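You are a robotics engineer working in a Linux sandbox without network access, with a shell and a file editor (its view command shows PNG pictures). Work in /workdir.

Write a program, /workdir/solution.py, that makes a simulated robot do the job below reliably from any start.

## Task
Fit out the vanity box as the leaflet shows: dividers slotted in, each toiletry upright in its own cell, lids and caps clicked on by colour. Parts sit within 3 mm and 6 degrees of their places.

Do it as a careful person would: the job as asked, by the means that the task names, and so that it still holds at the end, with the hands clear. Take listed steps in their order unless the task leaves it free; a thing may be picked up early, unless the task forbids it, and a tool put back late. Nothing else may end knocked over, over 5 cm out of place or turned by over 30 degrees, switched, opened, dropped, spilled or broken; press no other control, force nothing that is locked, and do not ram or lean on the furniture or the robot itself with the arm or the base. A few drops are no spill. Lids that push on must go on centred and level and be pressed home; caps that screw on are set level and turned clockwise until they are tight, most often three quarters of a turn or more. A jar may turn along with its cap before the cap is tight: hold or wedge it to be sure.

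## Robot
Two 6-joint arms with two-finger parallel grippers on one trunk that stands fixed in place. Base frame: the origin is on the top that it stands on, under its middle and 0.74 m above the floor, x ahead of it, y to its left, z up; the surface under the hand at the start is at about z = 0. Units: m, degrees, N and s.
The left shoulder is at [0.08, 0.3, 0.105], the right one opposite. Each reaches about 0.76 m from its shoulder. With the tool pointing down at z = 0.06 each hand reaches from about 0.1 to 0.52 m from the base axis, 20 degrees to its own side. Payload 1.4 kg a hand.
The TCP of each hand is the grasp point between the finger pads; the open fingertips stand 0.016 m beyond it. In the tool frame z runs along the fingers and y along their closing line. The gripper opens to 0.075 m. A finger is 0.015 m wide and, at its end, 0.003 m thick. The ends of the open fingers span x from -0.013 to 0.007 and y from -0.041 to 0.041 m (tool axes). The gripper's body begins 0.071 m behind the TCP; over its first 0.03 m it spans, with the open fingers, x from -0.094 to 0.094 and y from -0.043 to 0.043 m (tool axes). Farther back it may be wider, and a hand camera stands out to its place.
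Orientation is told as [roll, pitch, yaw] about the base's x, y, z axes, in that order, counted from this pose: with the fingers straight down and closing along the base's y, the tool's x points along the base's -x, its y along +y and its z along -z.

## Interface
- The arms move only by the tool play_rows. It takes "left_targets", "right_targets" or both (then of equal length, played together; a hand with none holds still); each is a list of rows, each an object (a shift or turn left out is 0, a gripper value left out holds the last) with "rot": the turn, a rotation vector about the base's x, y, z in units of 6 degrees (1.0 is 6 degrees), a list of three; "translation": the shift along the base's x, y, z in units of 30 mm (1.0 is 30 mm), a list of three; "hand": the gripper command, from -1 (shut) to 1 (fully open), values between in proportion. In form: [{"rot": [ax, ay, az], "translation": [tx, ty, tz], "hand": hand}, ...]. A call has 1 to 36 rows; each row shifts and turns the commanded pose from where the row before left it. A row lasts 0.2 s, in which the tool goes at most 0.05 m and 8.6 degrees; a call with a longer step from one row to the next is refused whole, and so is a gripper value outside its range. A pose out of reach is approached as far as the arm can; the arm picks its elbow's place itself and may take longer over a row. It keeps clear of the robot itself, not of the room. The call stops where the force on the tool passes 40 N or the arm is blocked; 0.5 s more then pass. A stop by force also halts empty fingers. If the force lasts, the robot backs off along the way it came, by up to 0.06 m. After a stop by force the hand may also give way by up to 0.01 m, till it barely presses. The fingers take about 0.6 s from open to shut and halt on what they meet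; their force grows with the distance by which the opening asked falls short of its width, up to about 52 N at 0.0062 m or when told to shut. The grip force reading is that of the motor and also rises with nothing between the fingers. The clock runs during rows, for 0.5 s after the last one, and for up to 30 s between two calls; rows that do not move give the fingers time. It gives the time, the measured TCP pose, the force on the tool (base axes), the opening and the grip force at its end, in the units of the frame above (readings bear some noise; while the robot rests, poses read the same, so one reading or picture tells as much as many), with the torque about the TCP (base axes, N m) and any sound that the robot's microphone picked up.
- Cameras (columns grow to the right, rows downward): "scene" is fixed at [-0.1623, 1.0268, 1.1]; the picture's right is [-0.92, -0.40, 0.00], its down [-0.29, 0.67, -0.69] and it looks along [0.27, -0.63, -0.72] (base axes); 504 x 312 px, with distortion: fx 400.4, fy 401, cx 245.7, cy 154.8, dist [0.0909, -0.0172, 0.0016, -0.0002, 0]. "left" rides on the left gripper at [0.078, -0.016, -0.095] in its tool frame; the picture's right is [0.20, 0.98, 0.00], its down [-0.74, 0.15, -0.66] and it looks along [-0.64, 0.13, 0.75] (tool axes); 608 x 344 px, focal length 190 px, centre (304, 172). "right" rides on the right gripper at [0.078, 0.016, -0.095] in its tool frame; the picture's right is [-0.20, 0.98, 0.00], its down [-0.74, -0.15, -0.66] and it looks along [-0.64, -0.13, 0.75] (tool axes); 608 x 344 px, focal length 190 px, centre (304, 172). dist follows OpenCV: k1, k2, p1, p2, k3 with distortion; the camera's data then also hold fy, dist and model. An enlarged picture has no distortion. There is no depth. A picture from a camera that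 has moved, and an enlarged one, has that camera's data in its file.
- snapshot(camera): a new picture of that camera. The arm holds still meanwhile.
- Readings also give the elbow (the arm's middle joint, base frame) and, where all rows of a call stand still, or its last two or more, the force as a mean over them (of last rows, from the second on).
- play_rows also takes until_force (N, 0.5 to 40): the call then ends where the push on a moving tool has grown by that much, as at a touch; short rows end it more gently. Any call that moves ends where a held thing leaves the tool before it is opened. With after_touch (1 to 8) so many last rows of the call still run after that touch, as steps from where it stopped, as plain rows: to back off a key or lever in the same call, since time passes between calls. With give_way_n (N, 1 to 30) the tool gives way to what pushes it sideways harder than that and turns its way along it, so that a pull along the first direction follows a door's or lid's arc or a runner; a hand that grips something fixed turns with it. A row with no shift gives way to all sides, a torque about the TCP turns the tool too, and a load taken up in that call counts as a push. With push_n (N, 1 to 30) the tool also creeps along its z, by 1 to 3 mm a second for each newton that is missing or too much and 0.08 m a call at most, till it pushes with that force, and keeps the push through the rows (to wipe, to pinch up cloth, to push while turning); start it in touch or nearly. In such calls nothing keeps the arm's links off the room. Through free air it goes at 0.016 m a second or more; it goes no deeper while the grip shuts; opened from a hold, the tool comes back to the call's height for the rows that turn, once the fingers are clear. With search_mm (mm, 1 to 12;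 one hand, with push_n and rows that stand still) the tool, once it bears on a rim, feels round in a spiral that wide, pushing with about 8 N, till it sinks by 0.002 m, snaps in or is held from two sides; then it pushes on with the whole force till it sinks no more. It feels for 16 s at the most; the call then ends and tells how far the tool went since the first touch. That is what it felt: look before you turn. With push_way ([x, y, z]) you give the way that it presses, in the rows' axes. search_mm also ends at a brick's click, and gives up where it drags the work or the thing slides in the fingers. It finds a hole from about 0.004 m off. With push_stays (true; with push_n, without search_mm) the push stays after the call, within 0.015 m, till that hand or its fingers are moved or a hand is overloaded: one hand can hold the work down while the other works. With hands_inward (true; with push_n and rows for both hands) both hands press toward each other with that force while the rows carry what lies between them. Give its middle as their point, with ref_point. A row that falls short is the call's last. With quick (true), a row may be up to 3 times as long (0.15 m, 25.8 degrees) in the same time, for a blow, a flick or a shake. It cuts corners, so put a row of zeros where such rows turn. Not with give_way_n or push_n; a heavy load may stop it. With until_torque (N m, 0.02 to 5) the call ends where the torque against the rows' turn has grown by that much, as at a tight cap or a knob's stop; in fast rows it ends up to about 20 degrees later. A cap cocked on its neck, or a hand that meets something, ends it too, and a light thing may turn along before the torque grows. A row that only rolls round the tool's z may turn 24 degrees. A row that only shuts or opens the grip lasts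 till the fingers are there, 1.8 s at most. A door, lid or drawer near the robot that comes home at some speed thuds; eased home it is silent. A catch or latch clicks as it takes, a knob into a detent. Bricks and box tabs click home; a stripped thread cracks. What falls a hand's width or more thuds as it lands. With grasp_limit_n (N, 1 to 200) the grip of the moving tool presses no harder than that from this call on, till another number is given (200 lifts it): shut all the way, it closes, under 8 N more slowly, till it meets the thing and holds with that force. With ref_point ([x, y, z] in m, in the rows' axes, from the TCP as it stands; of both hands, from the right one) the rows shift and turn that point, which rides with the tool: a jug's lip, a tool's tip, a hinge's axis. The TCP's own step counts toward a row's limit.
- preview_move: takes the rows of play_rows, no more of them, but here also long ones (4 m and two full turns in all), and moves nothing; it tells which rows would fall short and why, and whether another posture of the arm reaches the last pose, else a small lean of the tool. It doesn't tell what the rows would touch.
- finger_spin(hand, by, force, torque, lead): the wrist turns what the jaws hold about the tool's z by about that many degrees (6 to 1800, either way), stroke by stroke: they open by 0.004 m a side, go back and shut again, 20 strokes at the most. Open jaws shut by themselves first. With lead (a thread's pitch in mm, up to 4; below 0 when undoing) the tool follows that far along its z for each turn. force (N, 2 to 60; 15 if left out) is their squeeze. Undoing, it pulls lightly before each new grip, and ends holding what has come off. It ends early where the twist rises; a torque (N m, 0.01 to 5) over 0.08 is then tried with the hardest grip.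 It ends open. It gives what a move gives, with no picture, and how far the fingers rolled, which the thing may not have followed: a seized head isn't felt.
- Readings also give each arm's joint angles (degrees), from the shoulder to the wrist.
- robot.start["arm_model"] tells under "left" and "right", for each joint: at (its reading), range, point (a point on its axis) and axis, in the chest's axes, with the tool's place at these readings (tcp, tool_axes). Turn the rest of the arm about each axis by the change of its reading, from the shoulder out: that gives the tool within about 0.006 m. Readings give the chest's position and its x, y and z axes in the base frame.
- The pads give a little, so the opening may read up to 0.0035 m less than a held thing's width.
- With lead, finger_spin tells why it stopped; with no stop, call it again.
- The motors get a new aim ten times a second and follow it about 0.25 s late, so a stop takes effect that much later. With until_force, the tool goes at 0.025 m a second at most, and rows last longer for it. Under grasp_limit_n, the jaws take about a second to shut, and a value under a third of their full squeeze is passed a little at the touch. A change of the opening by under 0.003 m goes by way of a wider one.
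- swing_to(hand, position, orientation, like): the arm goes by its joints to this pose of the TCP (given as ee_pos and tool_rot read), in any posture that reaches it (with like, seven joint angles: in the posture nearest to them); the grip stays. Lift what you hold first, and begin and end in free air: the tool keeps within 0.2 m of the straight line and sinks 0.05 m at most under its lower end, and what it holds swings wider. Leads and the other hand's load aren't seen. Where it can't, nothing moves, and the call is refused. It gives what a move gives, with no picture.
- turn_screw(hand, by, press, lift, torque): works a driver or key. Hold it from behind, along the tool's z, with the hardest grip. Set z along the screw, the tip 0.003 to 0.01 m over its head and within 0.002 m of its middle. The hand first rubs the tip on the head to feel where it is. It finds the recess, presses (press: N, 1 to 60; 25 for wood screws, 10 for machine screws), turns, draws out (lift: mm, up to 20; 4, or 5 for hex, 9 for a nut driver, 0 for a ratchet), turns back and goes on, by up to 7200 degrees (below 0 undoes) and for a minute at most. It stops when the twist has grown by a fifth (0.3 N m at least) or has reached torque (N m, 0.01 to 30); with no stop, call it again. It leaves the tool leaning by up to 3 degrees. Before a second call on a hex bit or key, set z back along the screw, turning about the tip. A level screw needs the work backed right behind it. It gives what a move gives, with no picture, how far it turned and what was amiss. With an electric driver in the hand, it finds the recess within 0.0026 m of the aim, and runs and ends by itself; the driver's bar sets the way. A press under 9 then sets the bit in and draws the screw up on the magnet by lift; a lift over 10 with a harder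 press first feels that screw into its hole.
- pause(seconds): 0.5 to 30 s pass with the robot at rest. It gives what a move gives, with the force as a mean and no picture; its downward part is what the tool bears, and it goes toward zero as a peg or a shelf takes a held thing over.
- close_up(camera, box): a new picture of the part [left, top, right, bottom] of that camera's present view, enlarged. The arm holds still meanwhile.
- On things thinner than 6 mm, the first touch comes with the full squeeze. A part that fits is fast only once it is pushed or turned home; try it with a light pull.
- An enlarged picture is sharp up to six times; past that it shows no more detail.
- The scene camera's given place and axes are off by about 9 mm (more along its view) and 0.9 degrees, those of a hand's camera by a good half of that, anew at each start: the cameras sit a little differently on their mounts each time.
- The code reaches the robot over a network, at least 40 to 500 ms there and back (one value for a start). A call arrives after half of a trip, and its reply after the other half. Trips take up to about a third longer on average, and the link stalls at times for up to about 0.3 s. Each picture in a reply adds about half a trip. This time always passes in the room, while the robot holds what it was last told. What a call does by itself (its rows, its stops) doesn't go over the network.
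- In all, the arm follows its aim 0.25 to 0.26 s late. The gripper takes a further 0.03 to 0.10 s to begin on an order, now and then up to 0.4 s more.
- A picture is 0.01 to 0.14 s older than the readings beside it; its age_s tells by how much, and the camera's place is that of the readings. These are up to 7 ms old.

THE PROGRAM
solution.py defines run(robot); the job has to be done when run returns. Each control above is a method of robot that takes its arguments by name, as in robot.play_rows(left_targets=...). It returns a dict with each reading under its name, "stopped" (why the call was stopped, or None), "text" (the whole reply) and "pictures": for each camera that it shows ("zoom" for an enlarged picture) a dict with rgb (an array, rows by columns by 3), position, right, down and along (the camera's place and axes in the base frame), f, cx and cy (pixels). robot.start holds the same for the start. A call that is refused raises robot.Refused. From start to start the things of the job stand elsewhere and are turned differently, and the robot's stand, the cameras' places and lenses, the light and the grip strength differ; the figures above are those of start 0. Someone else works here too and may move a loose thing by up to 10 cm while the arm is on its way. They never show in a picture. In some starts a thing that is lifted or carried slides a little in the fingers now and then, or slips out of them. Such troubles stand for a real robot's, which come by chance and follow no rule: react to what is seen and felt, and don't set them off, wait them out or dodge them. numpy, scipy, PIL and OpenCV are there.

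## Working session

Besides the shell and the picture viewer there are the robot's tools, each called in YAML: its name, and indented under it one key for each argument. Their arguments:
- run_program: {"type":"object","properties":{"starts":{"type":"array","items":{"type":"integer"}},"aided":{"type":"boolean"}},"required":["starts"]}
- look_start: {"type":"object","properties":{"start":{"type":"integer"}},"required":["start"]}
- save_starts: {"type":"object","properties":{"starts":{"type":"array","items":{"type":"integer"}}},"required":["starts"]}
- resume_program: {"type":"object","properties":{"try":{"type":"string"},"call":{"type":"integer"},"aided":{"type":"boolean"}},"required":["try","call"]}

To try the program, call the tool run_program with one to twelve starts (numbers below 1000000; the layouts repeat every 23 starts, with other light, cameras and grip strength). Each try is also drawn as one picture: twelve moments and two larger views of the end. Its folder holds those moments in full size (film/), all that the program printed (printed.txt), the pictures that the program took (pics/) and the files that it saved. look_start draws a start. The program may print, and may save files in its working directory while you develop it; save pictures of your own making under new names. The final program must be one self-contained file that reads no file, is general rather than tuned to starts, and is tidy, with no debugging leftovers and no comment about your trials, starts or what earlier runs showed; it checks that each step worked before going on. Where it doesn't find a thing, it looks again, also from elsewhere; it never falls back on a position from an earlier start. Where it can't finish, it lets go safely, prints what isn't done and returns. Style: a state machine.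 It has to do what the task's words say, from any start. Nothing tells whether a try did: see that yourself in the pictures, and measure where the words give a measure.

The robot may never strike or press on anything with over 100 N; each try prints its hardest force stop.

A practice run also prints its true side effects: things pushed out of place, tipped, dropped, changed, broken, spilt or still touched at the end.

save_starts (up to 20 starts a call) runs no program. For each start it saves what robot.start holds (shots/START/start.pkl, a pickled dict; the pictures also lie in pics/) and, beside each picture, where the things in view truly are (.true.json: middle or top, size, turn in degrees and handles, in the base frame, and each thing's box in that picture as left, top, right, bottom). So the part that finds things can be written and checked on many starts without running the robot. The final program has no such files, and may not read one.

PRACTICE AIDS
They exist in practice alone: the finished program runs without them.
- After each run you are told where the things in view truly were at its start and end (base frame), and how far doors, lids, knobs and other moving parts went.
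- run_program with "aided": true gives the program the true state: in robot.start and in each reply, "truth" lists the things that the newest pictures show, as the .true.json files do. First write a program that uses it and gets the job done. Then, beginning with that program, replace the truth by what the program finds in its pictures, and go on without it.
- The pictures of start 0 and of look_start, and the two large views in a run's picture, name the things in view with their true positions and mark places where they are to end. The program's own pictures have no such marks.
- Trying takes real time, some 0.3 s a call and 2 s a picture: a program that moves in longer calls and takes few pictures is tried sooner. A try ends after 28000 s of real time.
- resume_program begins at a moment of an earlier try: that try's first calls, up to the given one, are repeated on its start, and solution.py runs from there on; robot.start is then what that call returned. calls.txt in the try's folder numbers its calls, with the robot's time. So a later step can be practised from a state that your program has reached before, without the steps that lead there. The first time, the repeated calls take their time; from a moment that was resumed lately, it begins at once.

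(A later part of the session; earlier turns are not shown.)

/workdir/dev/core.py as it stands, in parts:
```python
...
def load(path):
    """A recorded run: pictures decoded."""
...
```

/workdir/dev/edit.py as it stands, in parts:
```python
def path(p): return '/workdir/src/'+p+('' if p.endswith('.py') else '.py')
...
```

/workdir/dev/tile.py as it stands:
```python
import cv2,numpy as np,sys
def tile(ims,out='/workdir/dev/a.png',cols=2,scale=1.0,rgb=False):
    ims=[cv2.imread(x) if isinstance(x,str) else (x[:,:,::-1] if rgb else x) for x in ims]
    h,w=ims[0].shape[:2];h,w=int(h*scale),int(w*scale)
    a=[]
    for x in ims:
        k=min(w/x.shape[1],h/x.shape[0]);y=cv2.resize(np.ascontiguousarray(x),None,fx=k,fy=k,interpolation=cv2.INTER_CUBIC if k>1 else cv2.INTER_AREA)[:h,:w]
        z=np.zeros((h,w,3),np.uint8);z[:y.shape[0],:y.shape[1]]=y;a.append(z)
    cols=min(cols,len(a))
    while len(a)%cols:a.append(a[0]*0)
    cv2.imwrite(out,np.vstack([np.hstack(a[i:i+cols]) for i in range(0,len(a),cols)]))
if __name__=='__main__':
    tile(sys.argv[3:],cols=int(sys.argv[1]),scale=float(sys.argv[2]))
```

```bash
cd /workdir && ls runs | tail -8; for s in 1 14 20 22; do wc -l runs/023_start$s/say.txt; done; grep -v "drift" runs/023_start14/say.txt | sed -n 1,260p | cut -c1-170
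```

```text
021_start14
021_start20
021_start22
022_start3
023_start1
023_start14
023_start20
023_start22
1064 runs/023_start1/say.txt
800 runs/023_start14/say.txt
1041 runs/023_start20/say.txt
562 runs/023_start22/say.txt
[0] == wake t=0
[6] == calibrate t=14
[47] == survey t=96
[91] survey []
[91] == orient t=190
[91] == choose t=190
[91] == approach t=190
[91] long divider right final [4.8 1.3 1.2] lean 16 [-3.  0. 32.]
[94] recognise ['0.89/992/0.15/t0']
[94] off plan [-5.6 -1.6 -0.8 -0.4  0.5  0. ]
[94] == grasp t=225
[101] grasp miss [ 0.4  0.9 -1.7  0.1 -0.6 -0.2] opening 23
[102] width -0.7
[104] == carry t=237
[106] == slot_in t=243
[109] register 0.92/2277 [0.7 1.5 0.  0.1 0.  0.3]
[110] register 0.79/2668 [-0.3 -2.5 -1.1 -0.2 -0.2 -0.1]
[110] held ['0.88/1582'] [ 1.7 -0.   3.3  0.1 -0.3  0.3]
[114] line up 41 [ 0.1 -0.  -1.2  0.  -0.2 -0. ]
[115] register 0.90/2502 [ 0.3 -0.3 -0.3  0.  -0.  -0.3]
[116] register 0.78/2342 [-0.4 -1.2 -0.9 -0.3  0.   0. ]
[116] held ['0.82/1530'] [-0.1  0.  -0.2  0.1  0.2  0. ]
[121] line up 40 [ 0.2  0.3  0.2 -0.  -0.5 -0.1]
[124] register 0.76/2468 [ 0.4 -1.2 -0.7 -0.4  0.1 -0.1]
[124] held ['0.79/918'] [-0.1  0.3 -0.6 -0.2  0.  -0.1]
[124] lowered 26 [28.2 27.3] [-0.3 -0.4 27.1  0.1 -0.3 -0.2]
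[127] register 0.79/2396 [ 0.2 -1.1 -0.7 -0.3  0.2 -0. ]
[127] held ['0.76/870'] [-0.3 -0.2 -0.4  0.3  0.2  0.1]
[127] lowered 12 [14.1 14.6] [-0.3  0.4 13.3  0.  -0.   0. ]
[131] register 0.81/2557 [-0.6 -1.4 -0.7 -0.2 -0.   0.1]
[131] held ['0.73/845'] [-0.1  0.   0.6 -0.1 -0.  -0.2]
[131] lowered -2 [-0.5  0.5] [-0.3 -0.4 -0.5 -0.   0.2 -0. ]
[135] == check t=276
[137] register 0.94/2523 [ 0.2  0.5 -0.3 -0.1  0.   0.1]
[139] register 0.83/2655 [-0.3 -2.5  0.6 -0.1 -0.  -0.1]
[140] inspect ['0.72/1998']
[140] check True [ 0.1 -0.2  0.2 -0.1  0.3  0.1] TRUE [-0.5  0.6  0.5]
[140] == choose t=277
[140] == approach t=277
[140] long divider right final [5.  1.2 1.2] lean 16 [-3.  0. 32.]
[145] recognise ['0.94/730/0.17/t1']
[145] off plan [-0.  -1.8 -0.7  0.2  0.6 -0.1]
[145] == grasp t=292
[149] grasp miss [ 0.3  0.1 -0.6 -0.  -0.5  0.2] opening 23
[150] width -0.7
[152] == carry t=301
[154] == slot_in t=308
[157] register 0.85/4099 [-0.6  0.4  0.1 -0.1 -0.2  0. ]
[158] register 0.76/1869 [ 2.  -1.7 -0.2  0.1 -0.2 -0.3]
[158] held ['0.85/1757'] [ 1.4  0.  -2.   0.4  0.8  0.3]
[162] line up 41 [-0.3  0.2 -0.9 -0.2  0.1  0.1]
[163] register 0.82/3942 [ 0.2 -0.5 -0.3  0.1  0.  -0.3]
[164] register 0.78/1702 [ 1.  -0.6 -0.3 -0.1 -0.2 -0.1]
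[164] held ['0.74/1535'] [-0.  -0.   0.3 -0.   0.1  0. ]
[167] line up 40 [ 0.1 -0.1  0.2  0.2 -0.2 -0.2]
[171] register 0.83/2061 [ 0.7 -1.   0.6  0.1 -0.2  0.1]
[171] held ['0.76/845'] [-0.5  0.3 -0.4 -0.5 -0.2  0. ]
[171] lowered 26 [24.2 23.8] [ 0.2  0.3 23.5  0.1  0.   0.1]
[174] register 0.84/1740 [ 0.4 -0.9  0.2  0.  -0.3  0. ]
[174] held ['0.74/778'] [ 0.1  0.   0.4 -0.   0.   0.1]
[174] lowered 12 [12.5 12.4] [ 0.2  0.2 12.3  0.   0.1  0. ]
[178] register 0.83/1808 [ 1.  -1.   0.6  0.1 -0.2 -0.1]
[178] held ['0.76/682'] [-0.5  0.1  0.1 -0.2 -0.  -0.2]
[178] lowered -2 [-0.2  0.3] [-0.3 -0.3 -0.1  0.   0.3 -0.1]
[182] == check t=338
[184] register 0.85/3602 [-0.5  0.9 -0.2 -0.  -0.   0.1]
[186] register 0.83/1999 [ 1.8 -2.1  0.7  0.  -0.2 -0.2]
[187] inspect ['0.75/1861']
[187] check True [ 0.4  0.4  0.5 -0.1  0.2 -0. ] TRUE [-0.5  0.3  0.5]
[187] == choose t=339
[187] == approach t=339
[187] short divider right final [5.4 1.2 1.4] lean 25 [-5.  0. 31.]
[192] recognise ['0.90/916/0.12/t1']
[192] off plan [-1.   0.9 -1.3 -0.2  0.4 -0. ]
[192] == grasp t=352
[198] grasp miss [-0.4 -0.2 -1.9 -0.3  0.1  0.4] opening 23
[199] width -0.7
[201] == carry t=363
[203] == slot_in t=368
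[206] register 0.78/3172 [-0.6 -0.   1.4 -0.5  0.3  0.1]
[207] register 0.77/4176 [ 2.4 -3.1  0.6  0.3 -0.1 -0.1]
[207] held ['0.80/1881'] [ 2.5 -0.4  0.9  0.5 -0.4  0.4]
[209] line up 41 [ 0.4  0.1  0.6  0.  -0.   0. ]
[210] register 0.80/3578 [ 0.1 -1.7  0.2  0.1 -0.1 -0.3]
[211] register 0.77/3413 [ 1.1 -2.4 -0.3  0.2 -0.2  0.3]
[211] held ['0.72/1788'] [-0.1 -0.   0.1  0.   0.  -0.1]
[212] line up 40 [-0.2  0.1 -0.6  0.1  0.4  0.1]
[215] register 0.75/3438 [ 0.3 -2.3 -1.3  0.1 -0.5  0.3]
[215] held ['0.72/1154'] [-0.1 -0.6  0.2  0.5 -0.  -0.3]
[215] lowered 26 [27.1 26.3] [-0.1  0.2 26.9 -0.2 -0.2  0. ]
[218] register 0.78/3375 [ 0.3 -2.5 -0.6  0.2 -0.4  0.3]
[218] held ['0.70/1025'] [-0.9  0.3  0.8 -0.2  0.1  0.1]
[218] lowered 12 [12.5 12. ] [ 0.5 -1.  12.7 -0.1  0.1 -0.2]
[222] register 0.79/3705 [ 1.  -2.2 -0.2  0.3 -0.2  0.2]
[222] held ['0.66/939'] [-1.1 -0.1 -0.6  0.3 -0.2 -0.1]
[222] lowered -2 [ 0.7 -0.2] [-0.  -1.8 -0.3 -0.2 -0.  -0.2]
[226] == check t=394
[228] register 0.77/3769 [ 0.3  1.  -0.8  0.1  0.2  0.3]
[230] register 0.79/3933 [ 1.2 -2.  -0.1  0.2 -0.4 -0.1]
[231] inspect ['0.68/1957']
[231] check True [ 0.2 -0.1  0.6 -0.2 -0.2  0.3] TRUE [ 0.4 -0.7  0.5]
[231] == choose t=396
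[231] == approach t=396
[231] short divider right final [6.1 1.2 1.4] lean 25 [-5.  0. 31.]
[236] recognise ['0.94/658/0.13/t0']
[236] off plan [-1.3 -0.9 -2.3 -0.2  0.6  0. ]
[236] == grasp t=407
[241] grasp miss [-0.4 -0.3 -1.5 -0.1  0.  -0.2] opening 23
[242] width -0.7
[244] == carry t=417
[246] == slot_in t=422
[249] register 0.81/4340 [-0.9  0.  -0.5  0.1 -0.3 -0.2]
[250] register 0.72/2812 [ 2.2 -0.5 -0.7 -0.2 -0.1 -0.1]
[250] held ['0.80/1588'] [ 0.1  0.  -2.5  0.4 -0.6  0.1]
[253] line up 41 [ 0.   0.3  1.1 -0.2 -0.2 -0.1]
[254] register 0.81/3857 [ 0.4 -0.9 -0.2  0.   0.  -0.2]
[255] register 0.72/2980 [ 1.8 -0.  -0.5 -0.2  0.   0. ]
[255] held ['0.73/1488'] [ 0.1  0.1  0.1 -0.1 -0.   0. ]
[261] line up 40 [ 1.   0.2  1.4 -0.  -0.9  0.1]
[264] register 0.74/2619 [ 1.5  0.2 -0.6 -0.2 -0.   0.1]
[264] held ['0.81/712'] [-1.   0.3  0.4 -0.1  0.5  0.2]
[264] lowered 26 [27.  27.8] [-0.3 -0.6 27.3  0.1 -0.1 -0.3]
[267] register 0.75/2452 [ 1.7 -0.1 -0.2 -0.1  0.1  0.1]
[267] held ['0.64/588'] [ 0.8  0.1 -0.2 -0.1 -0.1  0.1]
[267] lowered 12 [11.4 12. ] [-0.1  0.4 11.8  0.  -0.1  0.1]
[271] register 0.76/2469 [ 1.4 -0.5 -0.6 -0.1 -0.   0.2]
[271] held ['0.61/512'] [-1.3 -0.1  0.5  0.1 -0.4 -0.3]
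[271] lowered -2 [-0.3  0.1] [ 0.2 -1.3 -0.1 -0.3  0.  -0.2]
[275] == check t=453
[277] register 0.79/3877 [-0.6  1.2 -0.2 -0.  -0.   0.3]
[279] register 0.73/2685 [ 2.8 -0.9  0.1 -0.1  0.  -0.2]
[280] inspect ['0.71/1583']
[280] check True [ 0.2  0.5  0.5 -0.3  0.  -0.1] TRUE [ 0.6 -0.2  0.5]
[280] == choose t=454
[280] == approach t=454
[280] rose water bottle left  [10.5  2.   1.5] lean 45 [-8.  0. 38.]
[285] recognise ['0.67/942/0.35/t3', '0.68/933/0.42/t3', '0.27/575/0.39/t44', '0.27/280/0.24/t95']
[285] off plan [ 0.6 -1.8  1.1 -0.4 -1.3 -0. ]
[285] == grasp t=473
[288] grasp miss [-0.7 -0.2  1.3 -0.2  0.2  0.1] opening 61
[289] width -0.9
[291] == carry t=483
[293] == set_down t=491
[294] held ['0.53/738'] [ 2.8  0.2  0.3  0.   3.1 -0.1]
[299] set down 2 [-0.4 -1.7  2.7 -0.6  0.   0.1]
[302] == choose t=502
[302] == approach t=502
[302] rose water bottle right final [4.4 0.8 1.5] lean 8 [-2.  0. 51.]
[307] recognise ['0.63/1022/0.55/t1', '0.62/1027/0.51/t1', '0.62/1025/0.51/t1']
[307] off plan [-1.4  0.6  0.7  1.3  0.6 -0. ]
[307] == grasp t=515
[310] grasp miss [ 0.1  0.2  3.5  0.1 -0.1 -0.4] opening 61
[311] width -1.3
[313] == carry t=524
[315] == stand_in t=532
[319] register 0.80/3106 [ 1.7 -1.1 -0.3  0.3  0.1 -0. ]
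[321] register 0.71/5079 [ 0.2  0.8  0.4 -0.4 -0.3 -0.1]
[322] held ['0.61/1736'] [ 0.6  0.1 -0.1 -0.2  0.3 -0. ]
[324] line up 40 [ 0.6  0.6 -0.2  0.2  0.1 -0. ]
[330] register 0.83/3864 [ 0.2 -1.7  0.6  0.1 -0.2 -0.1]
[332] register 0.67/4228 [ 0.4  2.6 -0.6 -0.5 -0.1 -0.1]
[333] held ['0.49/1556'] [ 0.5 -0.   0.1  0.2  0.3 -0. ]
[334] line up 4 [-0.3 -0.2  0.1  0.2  0.2 -0.5]
[335] on floor [ 0.5 -0.7 -0.  -0.1 -0.2  0.2]
[338] == check t=557
[340] register 0.82/2858 [ 0.5  0.5 -0.2 -0.   0.1 -0.1]
[342] register 0.70/5030 [-0.4  2.4 -0.1 -0.5 -0.2  0. ]
[343] inspect ['0.61/1928']
[343] check True [ 1.   0.4  0.3 -0.1  0.2  0. ] TRUE [-1.2 -0.4  0.5]
[343] == choose t=559
[343] == approach t=559
[343] hair oil bottle right final [3.9 0.8 1.1] lean 8 [-2.  0. 61.]
[348] recognise ['0.48/1043/0.24/t7', '0.46/1045/0.34/t6', '0.27/635/0.25/t54', '0.27/545/0.28/t96']
[348] off plan [-1.4  6.5  0.9  5.4 -0.  -0. ]
[348] == grasp t=573
[352] grasp miss [-0.1  0.3 -1.1 -0.3  0.1  0. ] opening 61
[353] width -0.9
[355] == carry t=584
[357] == stand_in t=588
[360] register 0.72/3782 [-0.2  2.5  0.6 -0.2  0.4  0.4]
[362] register 0.75/4400 [ 1.9 -1.8  0.  -0.1 -0.4 -0.3]
[363] held ['0.56/1574'] [ 9.5 -0.6 -1.1  0.7  5.2 -0.1]
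[366] line up 40 [-0.5  0.4 -0.2  0.4  0.1 -0.6]
[371] register 0.79/4021 [-0.2 -1.6  0.4 -0.  -0.3 -0.4]
[373] register 0.77/4299 [ 0.8 -0.6  0.2 -0.2 -0.1  0.1]
[374] held ['0.40/1132'] [ 0.4  0.1  0.4 -0.2  0.7  0. ]
[379] line up 4 [ 0.4  0.1  0.4  0.4 -0.8  1.7]
[380] on floor [-0.6 -0.2  0.6 -0.3 -0.2  0.3]
[383] == check t=616
[385] register 0.75/4761 [ 0.3  0.7 -0.5  0.   0.1  0.4]
[387] register 0.78/4482 [ 1.7 -0.5  0.4 -0.2 -0.2 -0.3]
[388] inspect ['0.55/1687']
[388] check True [ 0.2  0.7 -0.4 -0.   0.2 -0. ] TRUE [ 0.1 -0.8  0.5]
[388] == choose t=617
[388] == approach t=617
[388] talc tin right final [3.7 0.7 0.9] lean 8 [-2.  0. 67.]
[393] recognise ['0.45/1425/0.26/t0', '0.45/1428/0.28/t0', '0.45/1422/0.31/t0']
[393] off plan [ 0.2 -1.6 -0.3 -0.2 -0.1 -0. ]
[393] == grasp t=629
[397] grasp miss [-0.9 -0.6 -1.5 -1.   0.3 -0. ] opening 63
[398] width -0.9
[400] == carry t=640
[402] == stand_in t=644
[405] register 0.88/3452 [ 0.8 -0.8 -0.   0.1 -0.  -0. ]
[407] register 0.80/2873 [ 1.3  0.6 -1.4 -0.2 -0.3 -0.2]
[408] held ['0.39/2404'] [ 0.2  0.4 -0.1 -0.3  0.   0. ]
[411] line up 40 [-0.3 -0.1 -0.7  0.2 -0.1  0.2]
[416] register 0.86/3404 [-0.1  0.4  0.2  0.1  0.1  0.1]
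[418] register 0.82/2766 [ 1.6  0.3 -2.  -0.3 -0.4 -0.3]
[419] held ['0.39/1983'] [ 0.2 -0.9  0.2  0.6  0.2 -0.1]
[421] line up 4 [-0.2 -0.4 -1.  -0.5 -0.  -1.3]
[422] on floor [-0.1  0.8 -0.3 -0.  -0.  -0.4]
[425] == check t=668
[427] register 0.83/4236 [-0.2 -0.3 -0.2 -0.1 -0.1 -0.1]
[429] register 0.80/2758 [ 1.1  0.5 -1.5 -0.3 -0.3 -0.1]
[430] inspect ['0.43/2866']
[430] check True [ 0.1  0.9 -0.7 -0.1  0.2  0. ] TRUE [-0.6 -1.4  0.5]
[430] == choose t=669
[430] == approach t=669
[430] hair oil cap right  [17.1  3.6  1.3] lean 90 [-11.   0.   6.]
[435] recognise ['0.14/940/0.68/t117', '0.32/868/0.75/t171', '0.50/910/0.72/t1', '0.19/875/0.71/t106', '0.29/880/0.63/t179', '0.24/332/0.61/t66']
[435] off plan [   6.     3.3  -16.6   20.6 -104.2   -0.6]
[435] hair oil cap right final [4.4 1.1 1.3] lean 0 [ 0.  0. 17.]
[438] recognise ['0.42/965/0.60/t0', '0.28/1098/0.46/t179', '0.15/1038/0.63/t109', '0.43/970/0.66/t1', '0.31/785/0.70/t147', '0.16/852/0.54/t71']
[438] off plan [ 2.3  0.4 -0.1 -0.7 -0.7  0. ]
[438] == grasp t=700
[445] grasp miss [-0.7  0.   0.9 -0.2  0.2 -0.2] opening 45
[446] width -0.9
[448] == carry t=712
[450] == press_on t=717
[453] register 0.75/5326 [ 0.8 -1.9 -0.2  0.2  0.1 -0.1]
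[455] register 0.75/4630 [-0.1  2.6 -0.7 -0.6 -0.6  0. ]
[456] held ['0.66/980', '0.54/2089'] [-0.6 -0.2 -1.5  0.5 -0.2  0. ]
[456] host [-1.1  0.9  0.2  0.3  0.4 -0. ]
[464] line up 16 [ 0.8 -0.3  1.1  0.4 -1.  -0.1]
[465] register 0.75/5368 [-0.6  1.4 -0.1 -0.1 -0.1  0.3]
[467] register 0.76/4586 [ 1.4  0.5 -0.2 -0.5 -0.6 -0.3]
[468] held ['0.70/892', '0.51/1600'] [-0.1  0.   0.  -0.1 -0.   0. ]
[468] host [-1.2  1.1 -0.8  0.4  0.5 -0. ]
[470] line up 14 [ 0.1 -0.2 -0.1  0.   0.3 -0.3]
[472] seated 1.9 [0.3 0.6 0.9 0.  0.  0.1] 0
[474] press 5 [ 0.   0.2 -1.2 -0.2  0.1  0.1] [2.6, -0.2, 9.4] 0
[475] press 10 [ 0.5 -0.7 -1.6 -0.3  0.1  0. ] [1.1, 0.9, 13.4] 0
[476] press 16 [ 0.5 -0.5 -2.1 -0.4  0.1  0. ] [2.1, 0.3, 19.2] 0
[477] press 23 [-0.5 -1.1 -3.5 -0.4  0.4  0. ] [1.6, -0.3, 25.1] 0
[478] press 30 [-0.9 -0.8 -6.5 -0.5  0.9  0.1] [1.6, 1.1, 30.1] 0
[483] == check t=754
[485] register 0.80/4751 [ 0.4 -0.5  0.   0.  -0.1 -0.1]
[487] register 0.74/4605 [ 0.7  1.3 -0.5 -0.5 -0.5 -0.2]
[488] inspect ['0.53/1322', '0.35/896']
[488] check False [ 0.2 -0.2 -0.5  0.2 -0.  -0. ] TRUE [ 0.1 -0.8 -0. ]
[488] == choose t=757
[488] == approach t=757
[488] hair oil cap right final [4.5 1.3 1.3] lean 0 [ 0.  0. 17.]
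[492] recognise ['0.56/755/0.52/t1']
[492] off plan [-0.8  0.4 -0.4 -0.4  1.2  0. ]
[492] == grasp t=766
[496] grasp miss [ 0.2 -0.1  0.4  0.2 -0.1 -0.1] opening 45
[497] width -0.9
[499] == carry t=776
```

```bash
cd /workdir && for s in 1 14 20; do echo "#### $s"; grep -v "drift" runs/023_start$s/say.txt | grep -E "line up|on floor|seated|press |check (True|False)|TROUBLE|final|set down|lowered|host" | cut -c1-150 | awk 'NR<=400' | grep -E "on floor|seated|press |check|TROUBLE|line up [0-9] |line up 1[0-9] |final" | sed -n 1,125p; done
```

```text
#### 1
[93] long divider right final [7.3 2.4 1.2] lean 35 [-6.  0. 30.]
[97] TROUBLE the robot would not get there
[97] long divider left final [9.  2.4 1.2] lean 8 [56.  0. 32.]
[142] check True [-0.2  0.1  0.1 -0.3  0.1 -0.1] TRUE [-0.5  0.5  0.5]
[142] long divider left final [4.5 1.3 1.2] lean 8 [-2.  0. 32.]
[188] check True [-0.3  0.2  0.3 -0.  -0.1  0. ] TRUE [-0.5  0.4  0.5]
[188] short divider left final [4.6 1.2 1.4] lean 8 [-2.  0. 32.]
[226] TROUBLE it sticks in its slots
[268] check True [-0.2  0.7  0.6  0.7 -0.1 -0. ] TRUE [-0.6  0.3  0.5]
[268] short divider left final [4.8 1.3 1.4] lean 8 [-2.  0. 32.]
[305] TROUBLE it sticks in its slots
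[345] check True [ 0.3 -0.1  0.3  0.3  0.   0.3] TRUE [-0.5  0.6  0.5]
[345] rose water bottle left final [4.4 0.7 1.5] lean 8 [-2.  0. 51.]
[382] line up 4 [ 0.6 -1.1  1.  -0.  -0.4  0.7]
[383] on floor [-0.2  0.2  0.9 -0.   0.1  0.1]
[391] check True [-0.2 -1.2  0.4 -0.2  0.3  0. ] TRUE [-0.  -1.2  0.5]
[391] hair oil bottle left final [4.1 0.7 1.2] lean 16 [-3.  0. 61.]
[428] line up 4 [ 0.1 -0.  -0.8  0.7  1.1  0.3]
[430] on floor [ 0.1  0.8  1.   0.  -0.1 -0. ]
[438] check True [-0.5  0.8 -0.2  0.1  0.5  0. ] TRUE [-2.   1.   0.5]
[438] talc tin right final [3.8 0.7 1. ] lean -8 [ 2.  0. 67.]
[453] talc tin right final [3.8 0.7 1. ] lean -8 [ 2.  0. 67.]
[484] line up 4 [-0.   0.3  0.4 -0.1  0.1  0.1]
[485] on floor [ 0.  -0.2 -0.4  0.   0.  -0.1]
[493] check True [-0.  -0.  -0.5 -0.  -0.1 -0. ] TRUE [-0.9  0.3  0.5]
[493] hair oil cap right final [4.8 1.1 1.4] lean -8 [ 2.  0. 20.]
[518] line up 16 [ 0.3  0.2 -0.5  0.2 -0.5 -0.1]
[528] line up 14 [-0.7 -0.4 -1.   0.1 -1.7  0.1]
[530] seated 11.6 [ 2.1  1.4 10.6  0.4 -1.2  0. ] 0
[532] press 5 [-2.  -0.8 -2.  -0.2  0.4  0. ] [-3.2, -1.8, 7.6] 0
[533] press 10 [-2.9 -1.6 -3.1 -0.3  0.6  0.1] [-4.7, -4.7, 12.0] 0
[534] press 16 [-3.4 -0.9 -4.  -0.5  0.8  0.2] [-3.1, -2.3, 17.9] 0
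[535] press 23 [ -5.2  -2.1 -10.   -1.2   1.6   0.2] [-1.3, 0.8, 24.6] 0
[545] check False [-0.5 -0.2 -0.6 -0.5  0.7  0. ] TRUE [-0.9 -1.  -0. ]
[545] hair oil cap right final [4.8 1.4 1.4] lean 16 [-3.  0. 20.]
[565] TROUBLE the part does not show in the fingers
[578] TROUBLE the part does not show in the fingers
[585] TROUBLE something holds the hand back
[591] TROUBLE something holds the hand back
[597] TROUBLE something holds the hand back
[603] TROUBLE something holds the hand back
[618] rose water cap right final [5.  1.1 1.3] lean -8 [ 2.  0. 20.]
[641] line up 16 [-0.  -0.1  0.3  0.1 -0.  -0.3]
[651] line up 14 [ 0.2  0.9 -0.  -3.9  0.1 -0. ]
[653] seated 12.1 [-3.3  1.  11.1  0.9 -0.6  0.1] 0
[655] press 5 [-3.1  0.6  8.2  0.5 -0.3  0.1] [-4.9, -5.1, 10.6] 0
[656] press 10 [-2.9  1.   7.1  0.1  0.4  0.2] [-3.6, -2.8, 15.7] 0
[657] press 16 [-4.4  0.2  3.7 -0.2  0.9  0.3] [-0.7, 0.9, 23.0] 0
[658] press 23 [-5.7 -0.4 -2.8 -0.9  1.6  0.8] [-4.1, -1.0, 26.8] 0
[659] TROUBLE stopped in row 3 (right hand): the arm was blocked; the commanded pose is now the measured one
[680] line up 16 [-0.3 -1.1 -1.8  0.2  0.4  0.2]
[690] line up 14 [ 1.3 -0.8 -0.4  2.1 -0.  -0.5]
[692] seated 0.8 [-1.2  1.  -0.2  0.9  1.1  0.1] 0
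[694] press 5 [-1.1  0.1 -2.5  0.1  0.9 -0. ] [2.3, 0.5, 7.6] 0
[695] press 10 [-2.4 -0.3 -3.6 -0.4  0.9  0.2] [-1.8, -1.6, 11.7] 0
[696] press 16 [-2.3 -1.4 -4.9 -0.8  1.1  0.1] [-2.9, -1.3, 16.6] 0
[697] press 23 [-3.7 -2.2 -7.9 -1.2  1.4  0.3] [0.4, 0.0, 24.5] 0
[707] check False [ 1.2  0.5  0.4 -0.1 -0.6 -0. ] TRUE [-0.  -1.2  0. ]
[707] rose water cap left final [4.5 1.2 1.2] lean 0 [ 0.  0. 17.]
[732] TROUBLE the part does not show in the fingers
[746] TROUBLE the part does not show in the fingers
[754] TROUBLE stopped in row 22 (left hand): the force on the tool passed its limit at 40 N (the readings are from after the stop); the commanded pose
[759] TROUBLE something holds the hand back
[775] cotton bud tub right final [4.3 0.9 1.2] lean 16 [-3.  0. 59.]
[803] cotton bud tub right final [6.1 2.1 1.2] lean -35 [ 6.  0. 64.]
[836] cotton bud tub right final [6.1 2.1 1.2] lean -35 [ 6.  0. 64.]
[874] line up 4 [-0.7  0.8  1.4  0.6 -0.3 -0.1]
[875] on floor [-0.8 -0.3  0.5  0.2  0.2 -0.1]
[883] check False [ 1.5  1.9 -0.  -0.4  0.2 -0. ] TRUE [ 2.  -2.2  1. ]
[889] sandal soap carton right final [5.6 1.1 1.9] lean 25 [-0. -5. 63.]
[923] line up 4 [-0.3  0.2  0.6  0.4  1.  -0.3]
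[924] on floor [ 0.5 -0.5  0.3  0.2  0.1 -0.1]
[932] check True [0.9 1.2 0.  0.1 0.1 0.2] TRUE [0.9 1.1 0.5]
[932] henna carton right final [4.3 0.7 1.5] lean 8 [-0. -2. 67.]
[937] henna carton right final [4.4 0.7 1.5] lean 8 [-0. -2. 67.]
[972] line up 4 [ 1.4  1.1  1.3  0.9 -0.5 -0. ]
[973] on floor [ 0.5 -0.6  0.2  0.1 -0.1 -0.3]
[981] check True [ 1.4  0.6 -0.1 -0.1  0.3  0.8] TRUE [1.1 0.4 0.5]
[981] cold cream pot left final [6.2 0.9 2.6] lean 8 [-2.  0. 49.]
[992] TROUBLE no clear way
[1022] line up 4 [ 0.2  0.2  0.2 -0.1 -0.4 -1.1]
[1023] on floor [ 0.4  0.4 -0.1 -0.2 -0.1  0.3]
[1031] check True [-0.  -0.5  0.2 -0.2 -0.1  0. ] TRUE [-0.1 -0.4  1. ]
[1031] balm pot right final [5.6 0.8 2.4] lean 0 [ 0.  0. 44.]
[1069] line up 4 [-0.4 -0.1 -0.7 -1.2 -0.4  1.2]
[1070] on floor [ 1.1  0.6  1.9 -0.  -0.6 -0.1]
[1078] check True [-0.  -0.8  0.5  0.4 -0.5  0. ] TRUE [-1.1  0.9  1. ]
[1078] face clay pot right final [7.  1.2 2.5] lean 25 [-5.  0. 48.]
[1084] face clay pot right final [6.8 1.2 2.5] lean 25 [-5.  0. 48.]
[1117] line up 4 [-0.9  0.2 -0.3 -0.2  0.  -1.3]
[1118] on floor [-0.  -0.4  0.6 -0.1  0.1  0.2]
[1126] check True [ 1.3  1.2  0.3 -0.2  0.1  0. ] TRUE [-1.9  0.1  1. ]
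[1126] cold cream lid left final [5.8 1.9 1.7] lean 8 [-2.  0. 18.]
[1132] TROUBLE the robot would not get there
[1135] cold cream lid right final [6.  2.1 1.7] lean -8 [ 2.  0. 18.]
[1163] line up 14 [-0.   0.1 -0.8  0.2 -0.1 -0.1]
[1169] line up 12 [-0.2 -0.  -0.3  0.  -0.5 -0.2]
[1171] seated 2.1 [ 0.1  0.3  1.1 -0.  -0.3 -0.2] 0
[1173] press 5 [-1.1 -0.  -0.3 -0.2  0.1 -0.1] [0.0, 1.6, 7.5] 0
[1174] press 10 [-1.5 -0.5 -1.7 -0.3  0.1 -0. ] [-0.5, -0.5, 11.5] 0
[1175] press 16 [-2.1 -0.5 -2.6 -0.4  0.2  0.1] [-0.1, 2.3, 18.0] 0
[1176] press 23 [-3.6 -2.3 -5.5 -1.1  0.6  0.1] [-0.5, -0.7, 23.7] 0
[1177] press 30 [-4.4 -3.  -9.4 -1.7  1.   0.2] [-0.9, -1.2, 28.8] 0
[1187] check False [-0.3  0.5  0.4 -0.5 -0.3  0. ] no truth
[1187] cold cream lid left final [5.4 1.7 1.7] lean 0 [ 0.  0. 17.]
[1193] cold cream lid left final [5.4 1.7 1.7] lean 0 [ 0.  0. 17.]
[1212] TROUBLE the part does not show in the fingers
[1225] TROUBLE the part does not show in the fingers
[1228] TROUBLE no grip leads to its place
[1231] TROUBLE no grip leads to its place
[1234] TROUBLE no grip leads to its place
[1237] TROUBLE no grip leads to its place
[1240] TROUBLE no grip leads to its place
[1243] TROUBLE no grip leads to its place
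[1246] TROUBLE no grip leads to its place
[1249] TROUBLE no grip leads to its place
[1252] TROUBLE no grip leads to its place
[1255] TROUBLE no grip leads to its place
[1258] TROUBLE no grip leads to its place
[1261] TROUBLE no grip leads to its place
[1264] TROUBLE no grip leads to its place
[1267] TROUBLE no grip leads to its place
[1270] TROUBLE no grip leads to its place
[1273] TROUBLE no grip leads to its place
[1276] TROUBLE no grip leads to its place
#### 14
[91] long divider right final [4.8 1.3 1.2] lean 16 [-3.  0. 32.]
[140] check True [ 0.1 -0.2  0.2 -0.1  0.3  0.1] TRUE [-0.5  0.6  0.5]
[140] long divider right final [5.  1.2 1.2] lean 16 [-3.  0. 32.]
[187] check True [ 0.4  0.4  0.5 -0.1  0.2 -0. ] TRUE [-0.5  0.3  0.5]
[187] short divider right final [5.4 1.2 1.4] lean 25 [-5.  0. 31.]
[231] check True [ 0.2 -0.1  0.6 -0.2 -0.2  0.3] TRUE [ 0.4 -0.7  0.5]
[231] short divider right final [6.1 1.2 1.4] lean 25 [-5.  0. 31.]
[280] check True [ 0.2  0.5  0.5 -0.3  0.  -0.1] TRUE [ 0.6 -0.2  0.5]
[302] rose water bottle right final [4.4 0.8 1.5] lean 8 [-2.  0. 51.]
[334] line up 4 [-0.3 -0.2  0.1  0.2  0.2 -0.5]
[335] on floor [ 0.5 -0.7 -0.  -0.1 -0.2  0.2]
[343] check True [ 1.   0.4  0.3 -0.1  0.2  0. ] TRUE [-1.2 -0.4  0.5]
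[343] hair oil bottle right final [3.9 0.8 1.1] lean 8 [-2.  0. 61.]
[379] line up 4 [ 0.4  0.1  0.4  0.4 -0.8  1.7]
[380] on floor [-0.6 -0.2  0.6 -0.3 -0.2  0.3]
[388] check True [ 0.2  0.7 -0.4 -0.   0.2 -0. ] TRUE [ 0.1 -0.8  0.5]
[388] talc tin right final [3.7 0.7 0.9] lean 8 [-2.  0. 67.]
[421] line up 4 [-0.2 -0.4 -1.  -0.5 -0.  -1.3]
[422] on floor [-0.1  0.8 -0.3 -0.  -0.  -0.4]
[430] check True [ 0.1  0.9 -0.7 -0.1  0.2  0. ] TRUE [-0.6 -1.4  0.5]
[435] hair oil cap right final [4.4 1.1 1.3] lean 0 [ 0.  0. 17.]
[464] line up 16 [ 0.8 -0.3  1.1  0.4 -1.  -0.1]
[470] line up 14 [ 0.1 -0.2 -0.1  0.   0.3 -0.3]
[472] seated 1.9 [0.3 0.6 0.9 0.  0.  0.1] 0
[474] press 5 [ 0.   0.2 -1.2 -0.2  0.1  0.1] [2.6, -0.2, 9.4] 0
[475] press 10 [ 0.5 -0.7 -1.6 -0.3  0.1  0. ] [1.1, 0.9, 13.4] 0
[476] press 16 [ 0.5 -0.5 -2.1 -0.4  0.1  0. ] [2.1, 0.3, 19.2] 0
[477] press 23 [-0.5 -1.1 -3.5 -0.4  0.4  0. ] [1.6, -0.3, 25.1] 0
[478] press 30 [-0.9 -0.8 -6.5 -0.5  0.9  0.1] [1.6, 1.1, 30.1] 0
[488] check False [ 0.2 -0.2 -0.5  0.2 -0.  -0. ] TRUE [ 0.1 -0.8 -0. ]
[488] hair oil cap right final [4.5 1.3 1.3] lean 0 [ 0.  0. 17.]
[507] TROUBLE the part does not show in the fingers
[519] TROUBLE the part does not show in the fingers
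[526] TROUBLE something holds the hand back
[532] TROUBLE something holds the hand back
[538] TROUBLE something holds the hand back
[544] TROUBLE something holds the hand back
[550] TROUBLE something holds the hand back
[556] TROUBLE something holds the hand back
[562] TROUBLE something holds the hand back
[569] TROUBLE something holds the hand back
[587] rose water cap right final [5.9 2.1 1.3] lean 25 [-5.  0. 22.]
[612] line up 16 [-0.3 -0.2  0.6 -0.  -0.4  0.1]
[622] line up 14 [ 0.1  0.1  0.2 -0.3 -0.6 -0.3]
[624] seated 1.1 [-0.2 -0.1  0.1  0.3 -0.3 -0.1] 0
[626] press 5 [-0.9 -0.3 -1.1  0.1  0.2 -0. ] [1.3, 0.3, 6.2] 0
[627] press 10 [-1.6 -0.8 -2.8 -0.1  0.7 -0.1] [-1.0, -0.2, 10.5] 0
[628] press 16 [-3.3 -0.3 -3.8 -0.3  1.5 -0. ] [1.7, -0.9, 18.0] 0
[629] press 23 [-5.5 -0.5 -8.7 -0.4  2.4  0.1] [1.3, 1.0, 20.7] 0
[639] check False [ 0.3  0.  -0.8  0.3  0.9 -0. ] TRUE [-1.2 -0.4 -0. ]
[639] rose water cap right final [4.5 1.3 1.2] lean 0 [ 0.  0. 17.]
[644] rose water cap right final [4.7 1.4 1.2] lean 8 [-2.  0. 20.]
[662] TROUBLE the part does not show in the fingers
[675] TROUBLE the part does not show in the fingers
[682] TROUBLE something holds the hand back
[688] TROUBLE something holds the hand back
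[695] TROUBLE something holds the hand back
[701] TROUBLE something holds the hand back
[707] TROUBLE something holds the hand back
[713] TROUBLE something holds the hand back
[720] TROUBLE something holds the hand back
[726] TROUBLE something holds the hand back
[732] TROUBLE something holds the hand back
[738] TROUBLE something holds the hand back
[744] TROUBLE something holds the hand back
[750] TROUBLE something holds the hand back
[756] TROUBLE something holds the hand back
[763] TROUBLE something holds the hand back
[772] TROUBLE something holds the hand back
[779] TROUBLE something holds the hand back
[795] cotton bud tub right final [4.1 0.8 1.2] lean 8 [-2.  0. 59.]
[798] cotton bud tub right final [4.1 0.9 1.2] lean 8 [-2.  0. 59.]
[826] line up 4 [ 0.2 -0.3 -0.3 -0.1 -0.4 -0.3]
[827] on floor [ 0.8  0.1  0.5  0.1 -0.2 -0.1]
[835] check True [1.  0.3 0.1 0.4 0.1 0. ] TRUE [-1.2 -0.6  1. ]
[835] sandal soap carton right final [5.4 1.4 1.3] lean 25 [-0. -5. 56.]
[871] line up 4 [ 0.4  0.5 -0.2  0.6 -0.1  0.1]
[872] on floor [-0.3  0.3  0.1  0.1 -0.  -0.2]
[880] check True [ 0.2 -1.3  0.  -0.3  0.3 -0.2] TRUE [-1.1  0.9  0.5]
[880] henna carton right final [5.5 1.5 1.3] lean 25 [-0. -5. 66.]
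[911] TROUBLE the part does not show in the fingers
[931] TROUBLE the box is not where it was
#### 20
[90] long divider left final [4.5 1.3 1.2] lean 8 [-2.  0. 32.]
[142] check True [ 0.3  0.   0.4 -0.  -0.   0.1] TRUE [ 0.  -0.5  0.5]
[142] long divider left final [4.5 1.3 1.2] lean 0 [ 0.  0. 32.]
[179] TROUBLE it sticks in its slots
[217] check True [-0.5 -0.4  0.4  0.  -0.1  0. ] TRUE [ 0.  -0.5  0.5]
[217] short divider left final [4.7 1.3 1.3] lean 8 [-2.  0. 32.]
[262] check True [-0.2 -0.1  0.1  0.3  0.2 -0. ] TRUE [ 0.5 -1.   0.5]
[262] short divider left final [4.6 1.2 1.3] lean 8 [-2.  0. 32.]
[312] check True [-0.4  0.3  0.2  0.1 -0.   0. ] TRUE [-0.5  0.   0.5]
[312] rose water bottle left final [6.  1.6 1.4] lean 35 [-6.  0. 49.]
[346] line up 4 [ 0.6  0.2 -0.   0.2 -0.3  0.8]
[347] on floor [ 0.4  1.4  0.6  0.1  0.2 -0.1]
[355] check True [ 1.5  0.9 -0.2  1.1 -1.   0. ] TRUE [-1.  -0.   0.5]
[355] hair oil bottle left final [3.9 0.7 1.1] lean 8 [-2.  0. 61.]
[387] line up 4 [ 0.   0.1 -1.5  0.   0.3 -1. ]
[388] on floor [-0.7  0.1 -0.  -0.   0.1  0.1]
[396] check True [-0.7 -0.5  0.5  0.1 -0.  -0. ] TRUE [ 0.  -1.   0.5]
[396] talc tin left final [3.9 0.9 0.9] lean -8 [ 2.  0. 67.]
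[431] line up 4 [ 1.2 -0.7  1.2  0.1 -0.8 -1.3]
[432] on floor [ 0.7 -0.2 -0.6  0.   0.  -0.6]
[440] check True [ 0.   0.7 -0.2  0.1 -0.   0. ] TRUE [-0.  -0.   0.5]
[440] hair oil cap right final [9.9 3.6 1.3] lean -55 [ 9.  0. 15.]
[445] hair oil cap left final [5.3 1.2 1.3] lean 25 [-5.  0. 19.]
[470] line up 16 [-0.  -0.1 -0.1  0.1 -0.4 -0.3]
[474] TROUBLE the part does not show in the fingers
[494] line up 16 [ 0.3  0.6 -0.4  0.1 -0.2  0.2]
[502] line up 14 [ 0.2  0.  -0.5  0.   0.2  0.8]
[504] seated 2.1 [ 0.6 -0.2  1.1 -0.1 -0.2 -0.3] 0
[506] press 5 [ 0.4  1.4 -0.3 -0.  -0.2  0. ] [-3.2, 0.0, 7.0] 0
[507] press 10 [-0.5  1.2 -1.8  0.3  0.   0. ] [1.3, 0.0, 13.1] 0
[508] press 16 [-1.2  2.2 -2.4  0.5  0.2  0.1] [0.5, -0.1, 18.8] 0
[509] press 23 [-3.6  3.3 -7.8  1.1  1.4 -0.1] [0.6, -1.0, 21.6] 0
[519] check False [ 0.1 -0.4  0.3 -0.4 -0.5  0. ] TRUE [ 0. -1.  0.]
[519] hair oil cap left final [4.5 1.2 1.2] lean 0 [ 0.  0. 17.]
[550] line up 16 [-0.3  0.4 -0.5  0.  -0.6  0.2]
[556] line up 14 [-0.1  0.  -0.5  0.1 -0.1  0.3]
[558] seated 1.7 [-0.8 -1.1  0.7 -0.2 -0.2 -0.2] 0
[560] press 5 [-0.3  0.7 -0.2  0.1 -0.2 -0.1] [1.9, -0.6, 8.4] 0
[561] press 10 [-1.2  0.4 -1.3  0.4  0.1 -0.2] [-1.9, 0.2, 10.8] 0
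[562] press 16 [-1.2  1.4 -1.9  0.6  0.3 -0.1] [-0.4, -0.5, 17.3] 0
[563] press 23 [-2.7  2.9 -6.7  0.9  1.2 -0.1] [-1.2, -0.5, 20.9] 0
[573] check False [-0.1 -0.1  0.3  0.6  0.7  0. ] TRUE [ 0. -1.  1.]
[573] rose water cap left final [6.1 1.1 1.2] lean 35 [-6.  0. 18.]
[604] line up 16 [-0.9 -0.  -0.7  0.2 -0.7  0. ]
[610] line up 14 [-0.2 -0.2  0.1 -0.9  0.1 -0.1]
[612] seated 1.0 [ 1.1 -1.2 -0.  -0.3 -0.2 -0. ] 0
[614] press 5 [ 0.4  1.1 -1.1  0.1  0.1  0.4] [0.9, -0.5, 7.8] 0
[615] press 10 [-1.1  0.8 -2.9  0.5  0.7  0.3] [-3.9, 0.6, 7.6] 0
[616] press 16 [-2.   1.3 -4.9  0.6  1.2  0.3] [-0.1, 0.8, 15.5] 0
[617] press 23 [-4.1  3.3 -9.1  0.8  1.9  0.5] [0.0, -2.0, 20.5] 0
[627] check False [ 0.8  0.7 -0.2 -1.8  0.1  0. ] TRUE [-1. -0.  0.]
[627] rose water cap left final [4.3 1.2 1.1] lean 0 [ 0.  0. 17.]
[649] TROUBLE the part does not show in the fingers
[661] TROUBLE the part does not show in the fingers
[670] TROUBLE something holds the hand back
[677] TROUBLE something holds the hand back
[683] TROUBLE something holds the hand back
[689] TROUBLE something holds the hand back
[704] cotton bud tub left final [3.9 0.7 1.1] lean 0 [ 0.  0. 59.]
[735] line up 4 [-0.1 -0.1 -0.6  0.4 -0.1  1.4]
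[736] on floor [ 0.7 -0.   0.2  0.1 -0.3  0.2]
[744] check True [-1.   0.4  0.2 -0.1  0.1  0. ] TRUE [0. 0. 1.]
[744] sandal soap carton right final [5.9 0.8 1.5] lean 35 [-6.  0. 55.]
[782] line up 4 [ 0.   0.5  2.7  0.  -0.1 -0.5]
[783] on floor [ 0.1 -1.1 -0.6  0.1  0.  -0.1]
[791] check False [ 0.2 -2.4  0.5 -0.   0.2 -0.3] TRUE [0.  3.  0.5]
[791] sandal soap carton left final [5.1 1.5 1.5] lean 8 [-0. -2. 64.]
[796] sandal soap carton left final [4.8 1.1 1.5] lean 8 [-0. -2. 57.]
[814] sandal soap carton left final [5.1 1.6 1.5] lean 8 [-0. -2. 64.]
[819] sandal soap carton left final [4.9 1.2 1.5] lean 8 [-0. -2. 64.]
[822] sandal soap carton left final [4.8 1.1 1.5] lean 8 [-0. -2. 64.]
[857] line up 4 [ 0.9  0.4  0.5  0.4 -0.7  0.4]
[858] on floor [-0.6 -0.   0.2  0.1 -0.2 -0.1]
[866] check False [ 0.5  1.4 -0.4  0.  -1.  -3.9] TRUE [-1.   0.   0.5]
[866] henna carton left final [4.4 0.7 1.3] lean 16 [-0. -3. 67.]
[871] henna carton left final [10.6  3.4  1.3] lean -55 [ 0.  9. 78.]
[883] TROUBLE something holds the hand back
[911] line up 4 [-0.   0.8  0.1 -0.5 -1.3  0.3]
[912] on floor [-0.2 -0.8  0.4 -0.2 -0.5  0.3]
[921] check True [-0.5  0.3  0.4 -0.4  0.6 -0.2] TRUE [-0.   0.   0.5]
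[921] cold cream pot right final [8.5 0.8 2.7] lean 45 [-8.  0. 50.]
[936] TROUBLE something holds the hand back
[941] TROUBLE something holds the hand back
[945] TROUBLE something holds the hand back
[960] TROUBLE the part does not show in the fingers
[981] cold cream pot left final [6.5 0.8 2.7] lean 16 [-3.  0. 49.]
[1016] line up 4 [ 0.4 -0.4  0.4  0.2 -0.4 -1.7]
[1017] on floor [ 0.5 -0.3  0.8  0.1 -0.1 -0.6]
[1025] check True [-0.2 -0.   0.6  0.3  0.2 -0. ] TRUE [1. 0. 1.]
[1025] balm pot right final [6.7 0.8 2.4] lean 25 [-5.  0. 48.]
[1062] line up 4 [-0.6  0.  -0.6 -0.5  0.9  1.6]
[1063] on floor [-0.1 -2.3  0.4 -0.2  0.2 -0. ]
[1071] check True [-0.  -1.7  0.4  0.  -0.1  0. ] TRUE [2. 1. 1.]
[1071] face clay pot right final [6.8 0.8 2.5] lean 25 [-5.  0. 48.]
[1076] face clay pot right final [6.8 0.8 2.5] lean 25 [-5.  0. 48.]
[1112] line up 4 [-1.   0.6 -0.3  0.6 -0.7  2. ]
[1114] on floor [ 1.3  1.4  1.6  0.2 -0.3  0.2]
[1122] check False [ 0.6  2.1  0.3 -0.1  0.2  0. ] TRUE [-3. -1.  1.]
[1122] face clay pot left final [6.9 2.4 2.5] lean -8 [ 2.  0. 53.]
[1154] line up 4 [-0.2  0.1 -0.2 -0.3  0.1 -0.4]
[1155] on floor [ 1.4 -3.1  1.  -0.7 -0.4 -0.2]
[1163] check False [ 0.1  3.2  0.7 -0.1 -0.3  0. ] TRUE [2. 2. 1.]
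[1163] face clay pot left final [7.  2.5 2.5] lean -8 [ 2.  0. 53.]
[1200] line up 4 [ 0.5  0.2 -0.3  0.3 -1.3  0.9]
[1201] on floor [ 0.2 -1.6  0.4 -0.3 -0.1 -0.2]
[1209] check False [ 1.9  1.3  0.8 -0.3 -0.2 -0. ] TRUE [2. 0. 1.]
[1209] cold cream lid left final [6.  2.2 1.7] lean 0 [ 0.  0. 18.]
[1215] TROUBLE no grip leads to its place
[1219] TROUBLE no grip leads to its place
[1219] TROUBLE no grip leads to its place
[1219] balm lid left final [6.  2.  1.8] lean 0 [ 0.  0. 18.]
[1243] balm lid left final [6.  2.  1.8] lean 0 [ 0.  0. 18.]
[1267] TROUBLE the part does not show in the fingers
[1285] line up 14 [ 0.2  0.2  0.2 -0.5 -0.6  0.4]
[1290] line up 12 [-0.2 -0.4 -0.2 -0.1  1.2 -0.1]
[1292] seated 2.2 [ 0.2 -0.4  1.2 -0.1  0.2  0. ] 0
[1294] press 5 [-0.2 -0.2  0.6 -0.2  0.4  0.1] [2.3, -2.2, 8.9] 0
[1295] press 10 [-1.4 -0.8 -0.7 -0.2  0.5 -0.1] [2.3, -1.6, 13.8] 0
[1296] press 16 [-1.5  0.  -1.2 -0.3  0.4  0.1] [0.8, -0.9, 18.8] 0
[1297] press 23 [-4.2  1.4 -5.   0.4  1.2 -0.1] [2.1, 0.9, 22.4] 0
[1298] press 30 [-4.1  1.8 -5.5  0.4  1.1  0.1] [2.7, -1.8, 28.9] 0
[1308] check False [ 0.2  0.3 -0.1  0.4 -1.2  0. ] no truth
```

```bash
cd /workdir/dev && cat core.py | head -40; cat > /tmp/s.py <<'E'
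import sys; sys.path.insert(0,'/workdir/dev')
import pickle,re
for s in (1,14,20):
    L=pickle.load(open(f'/workdir/runs/023_start{s}/log.pkl','rb'))['log']
    for i,(n,k,r,t) in enumerate(L):
        if isinstance(r,dict) and 'heard' in r['text']:
            print(s,i+1,n,[l for l in r['text'].split('\n') if 'heard' in l][0][:140], [k for k in r if 'heard' in k or 'sound' in k])
print(L[505][2]['text']); print(L[505][2].keys())
E
python3 /tmp/s.py
```

```text
import glob,os,sys,pickle
sys.path.insert(0,'/workdir/dev')
from tile import tile
exec(compile(''.join(open(f).read() for f in sorted(glob.glob('/workdir/src/*.py'))+['/workdir/dev/hooks.py']),'/workdir/dev/all.py','exec'))
open('/workdir/dev/all.py','w').write(''.join(open(f).read() for f in sorted(glob.glob('/workdir/src/*.py'))+['/workdir/dev/hooks.py']))
np.set_printoptions(suppress=True,linewidth=170,precision=3)
def picT(c): 
    U,_,V=np.linalg.svd(np.array([c['right'],c['down'],c['along']]).T); return pose(c['position'],U@V)
def readT(r,side): return pose(r[side+'_ee_pos'],Rotation.from_euler('xyz',r[side+'_tool_rot'],degrees=True).as_matrix()@np.diag([-1.,1,-1]))
def draw(view,things,world,scale=2,gamma=0.8):
    im=cv2.resize(np.uint8(255*(view.rgb/255)**gamma),None,fx=scale,fy=scale,interpolation=cv2.INTER_CUBIC)
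    for t in things:
        P,uv,ac,pa,_=expected_edges(view,t,world,500)
        for u in uv: cv2.circle(im,tuple(np.int32(np.round(((u+0.5)*scale-0.5)*16))),12,(255,0,255),-1,cv2.LINE_AA,4)
    return im
class Lazy(dict):
    def __init__(s,p,path): super().__init__(p);s.path=path
    def __getitem__(s,k):
        v=super().__getitem__(k)
        if k!='rgb': return v
        f=open(s.path+'/pics.bin','rb');f.seek(v[0]);return cv2.imdecode(np.frombuffer(f.read(v[1]),np.uint8),1)
def load(path):
    """A recorded run: pictures decoded."""
    if not os.path.exists(path): path=sorted(glob.glob(f'/workdir/runs/{path}*'))[0]
    D=pickle.load(open(path+'/log.pkl','rb'))
    for r in [D['start']]+[e[2] for e in D['log']]:
        if not isinstance(r,str):
            for k,p in r['pictures'].items():
                if isinstance(p['rgb'],tuple): r['pictures'][k]=Lazy(p,path)
                else: p['rgb']=cv2.imdecode(p['rgb'],1)
    return D
class Replay:
    """Answers the program's calls from a recorded run."""
    class Refused(Exception): pass
    class End(BaseException): pass
    def __init__(s,D,upto=None): s.start,s.log,s.i,s.upto=D['start'],D['log'],0,upto or len(D['log'])
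    def __getattr__(s,name):
        def call(**k):
            if s.i>=s.upto or s.log[s.i][0]!=name: raise s.End(f'{s.i} {name}')
            r=s.log[s.i][2];s.i+=1
1 532 play_rows heard: snap ['heard']
1 597 play_rows heard: snap ['heard']
1 607 play_rows heard: pop ['heard']
1 694 play_rows heard: snap ['heard']
1 765 play_rows heard: pop ['heard']
1 1174 play_rows heard: snap ['heard']
1 1286 play_rows heard: thud ['heard']
14 474 play_rows heard: snap ['heard']
14 542 play_rows heard: pop ['heard']
14 550 play_rows heard: snap ['heard']
14 551 play_rows heard: pop ['heard']
14 556 play_rows heard: snap ['heard']
14 560 play_rows heard: pop ['heard']
14 562 play_rows heard: snap ['heard']
14 627 play_rows heard: snap ['heard']
14 772 play_rows heard: pop ['heard']
20 507 play_rows heard: snap ['heard']
20 532 play_rows heard: pop ['heard']
20 562 play_rows heard: snap ['heard']
20 565 play_rows heard: pop ['heard']
20 615 play_rows heard: snap ['heard']
20 695 play_rows heard: pop ['heard']
20 1295 play_rows heard: snap ['heard']
t: 690.3
left_ee_pos: [0.3426, 0.1751, 0.1107]
left_tool_rot: [-3.1, -25.7, -46.2]
left_ft_force: [-3.2, 0.0, 7.0]
left_wrist_torque: [0.05, -0.09, 0.1]
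left_width: 0.0258
left_grip_force: 53.8
left_joint angles: [19.7, -3.4, 0.0, 111.8, 49.7, 76.0, -24.5]
left_elbow: [0.064, 0.2989, 0.3688]
right_ee_pos: [0.3323, 0.0422, 0.1688]
right_tool_rot: [47.5, 0.2, -10.5]
right_ft_force: [-2.5, -2.6, -1.7]
right_wrist_torque: [-0.01, -0.04, -0.04]
right_width: 0.0045
right_grip_force: 0.0
right_joint angles: [36.0, 10.1, 0.0, 99.5, 32.2, 59.3, 57.4]
right_elbow: [0.1139, -0.2609, 0.3651]
left joints allow a turn about the tool's z of: [90.0, -150.0]
chest position: [0.0001, 0.0002, 0.1049]
chest axes: [[1.0, 0.0, 0.0001], [0.0, 1.0, 0.0001], [-0.0001, -0.0001, 1.0]]
dict_keys(['stopped', 'text', 't', 'left_ee_pos', 'left_tool_rot', 'left_ft_force', 'left_wrist_torque', 'left_width', 'left_grip_force', 'left_joint angles', 'left_elbow', 'right_ee_pos', 'right_tool_rot', 'right_ft_force', 'right_wrist_torque', 'right_width', 'right_grip_force', 'right_joint angles', 'right_elbow', "left joints allow a turn about the tool's z of", 'chest position', 'chest axes', 'truth', 'pictures'])
```

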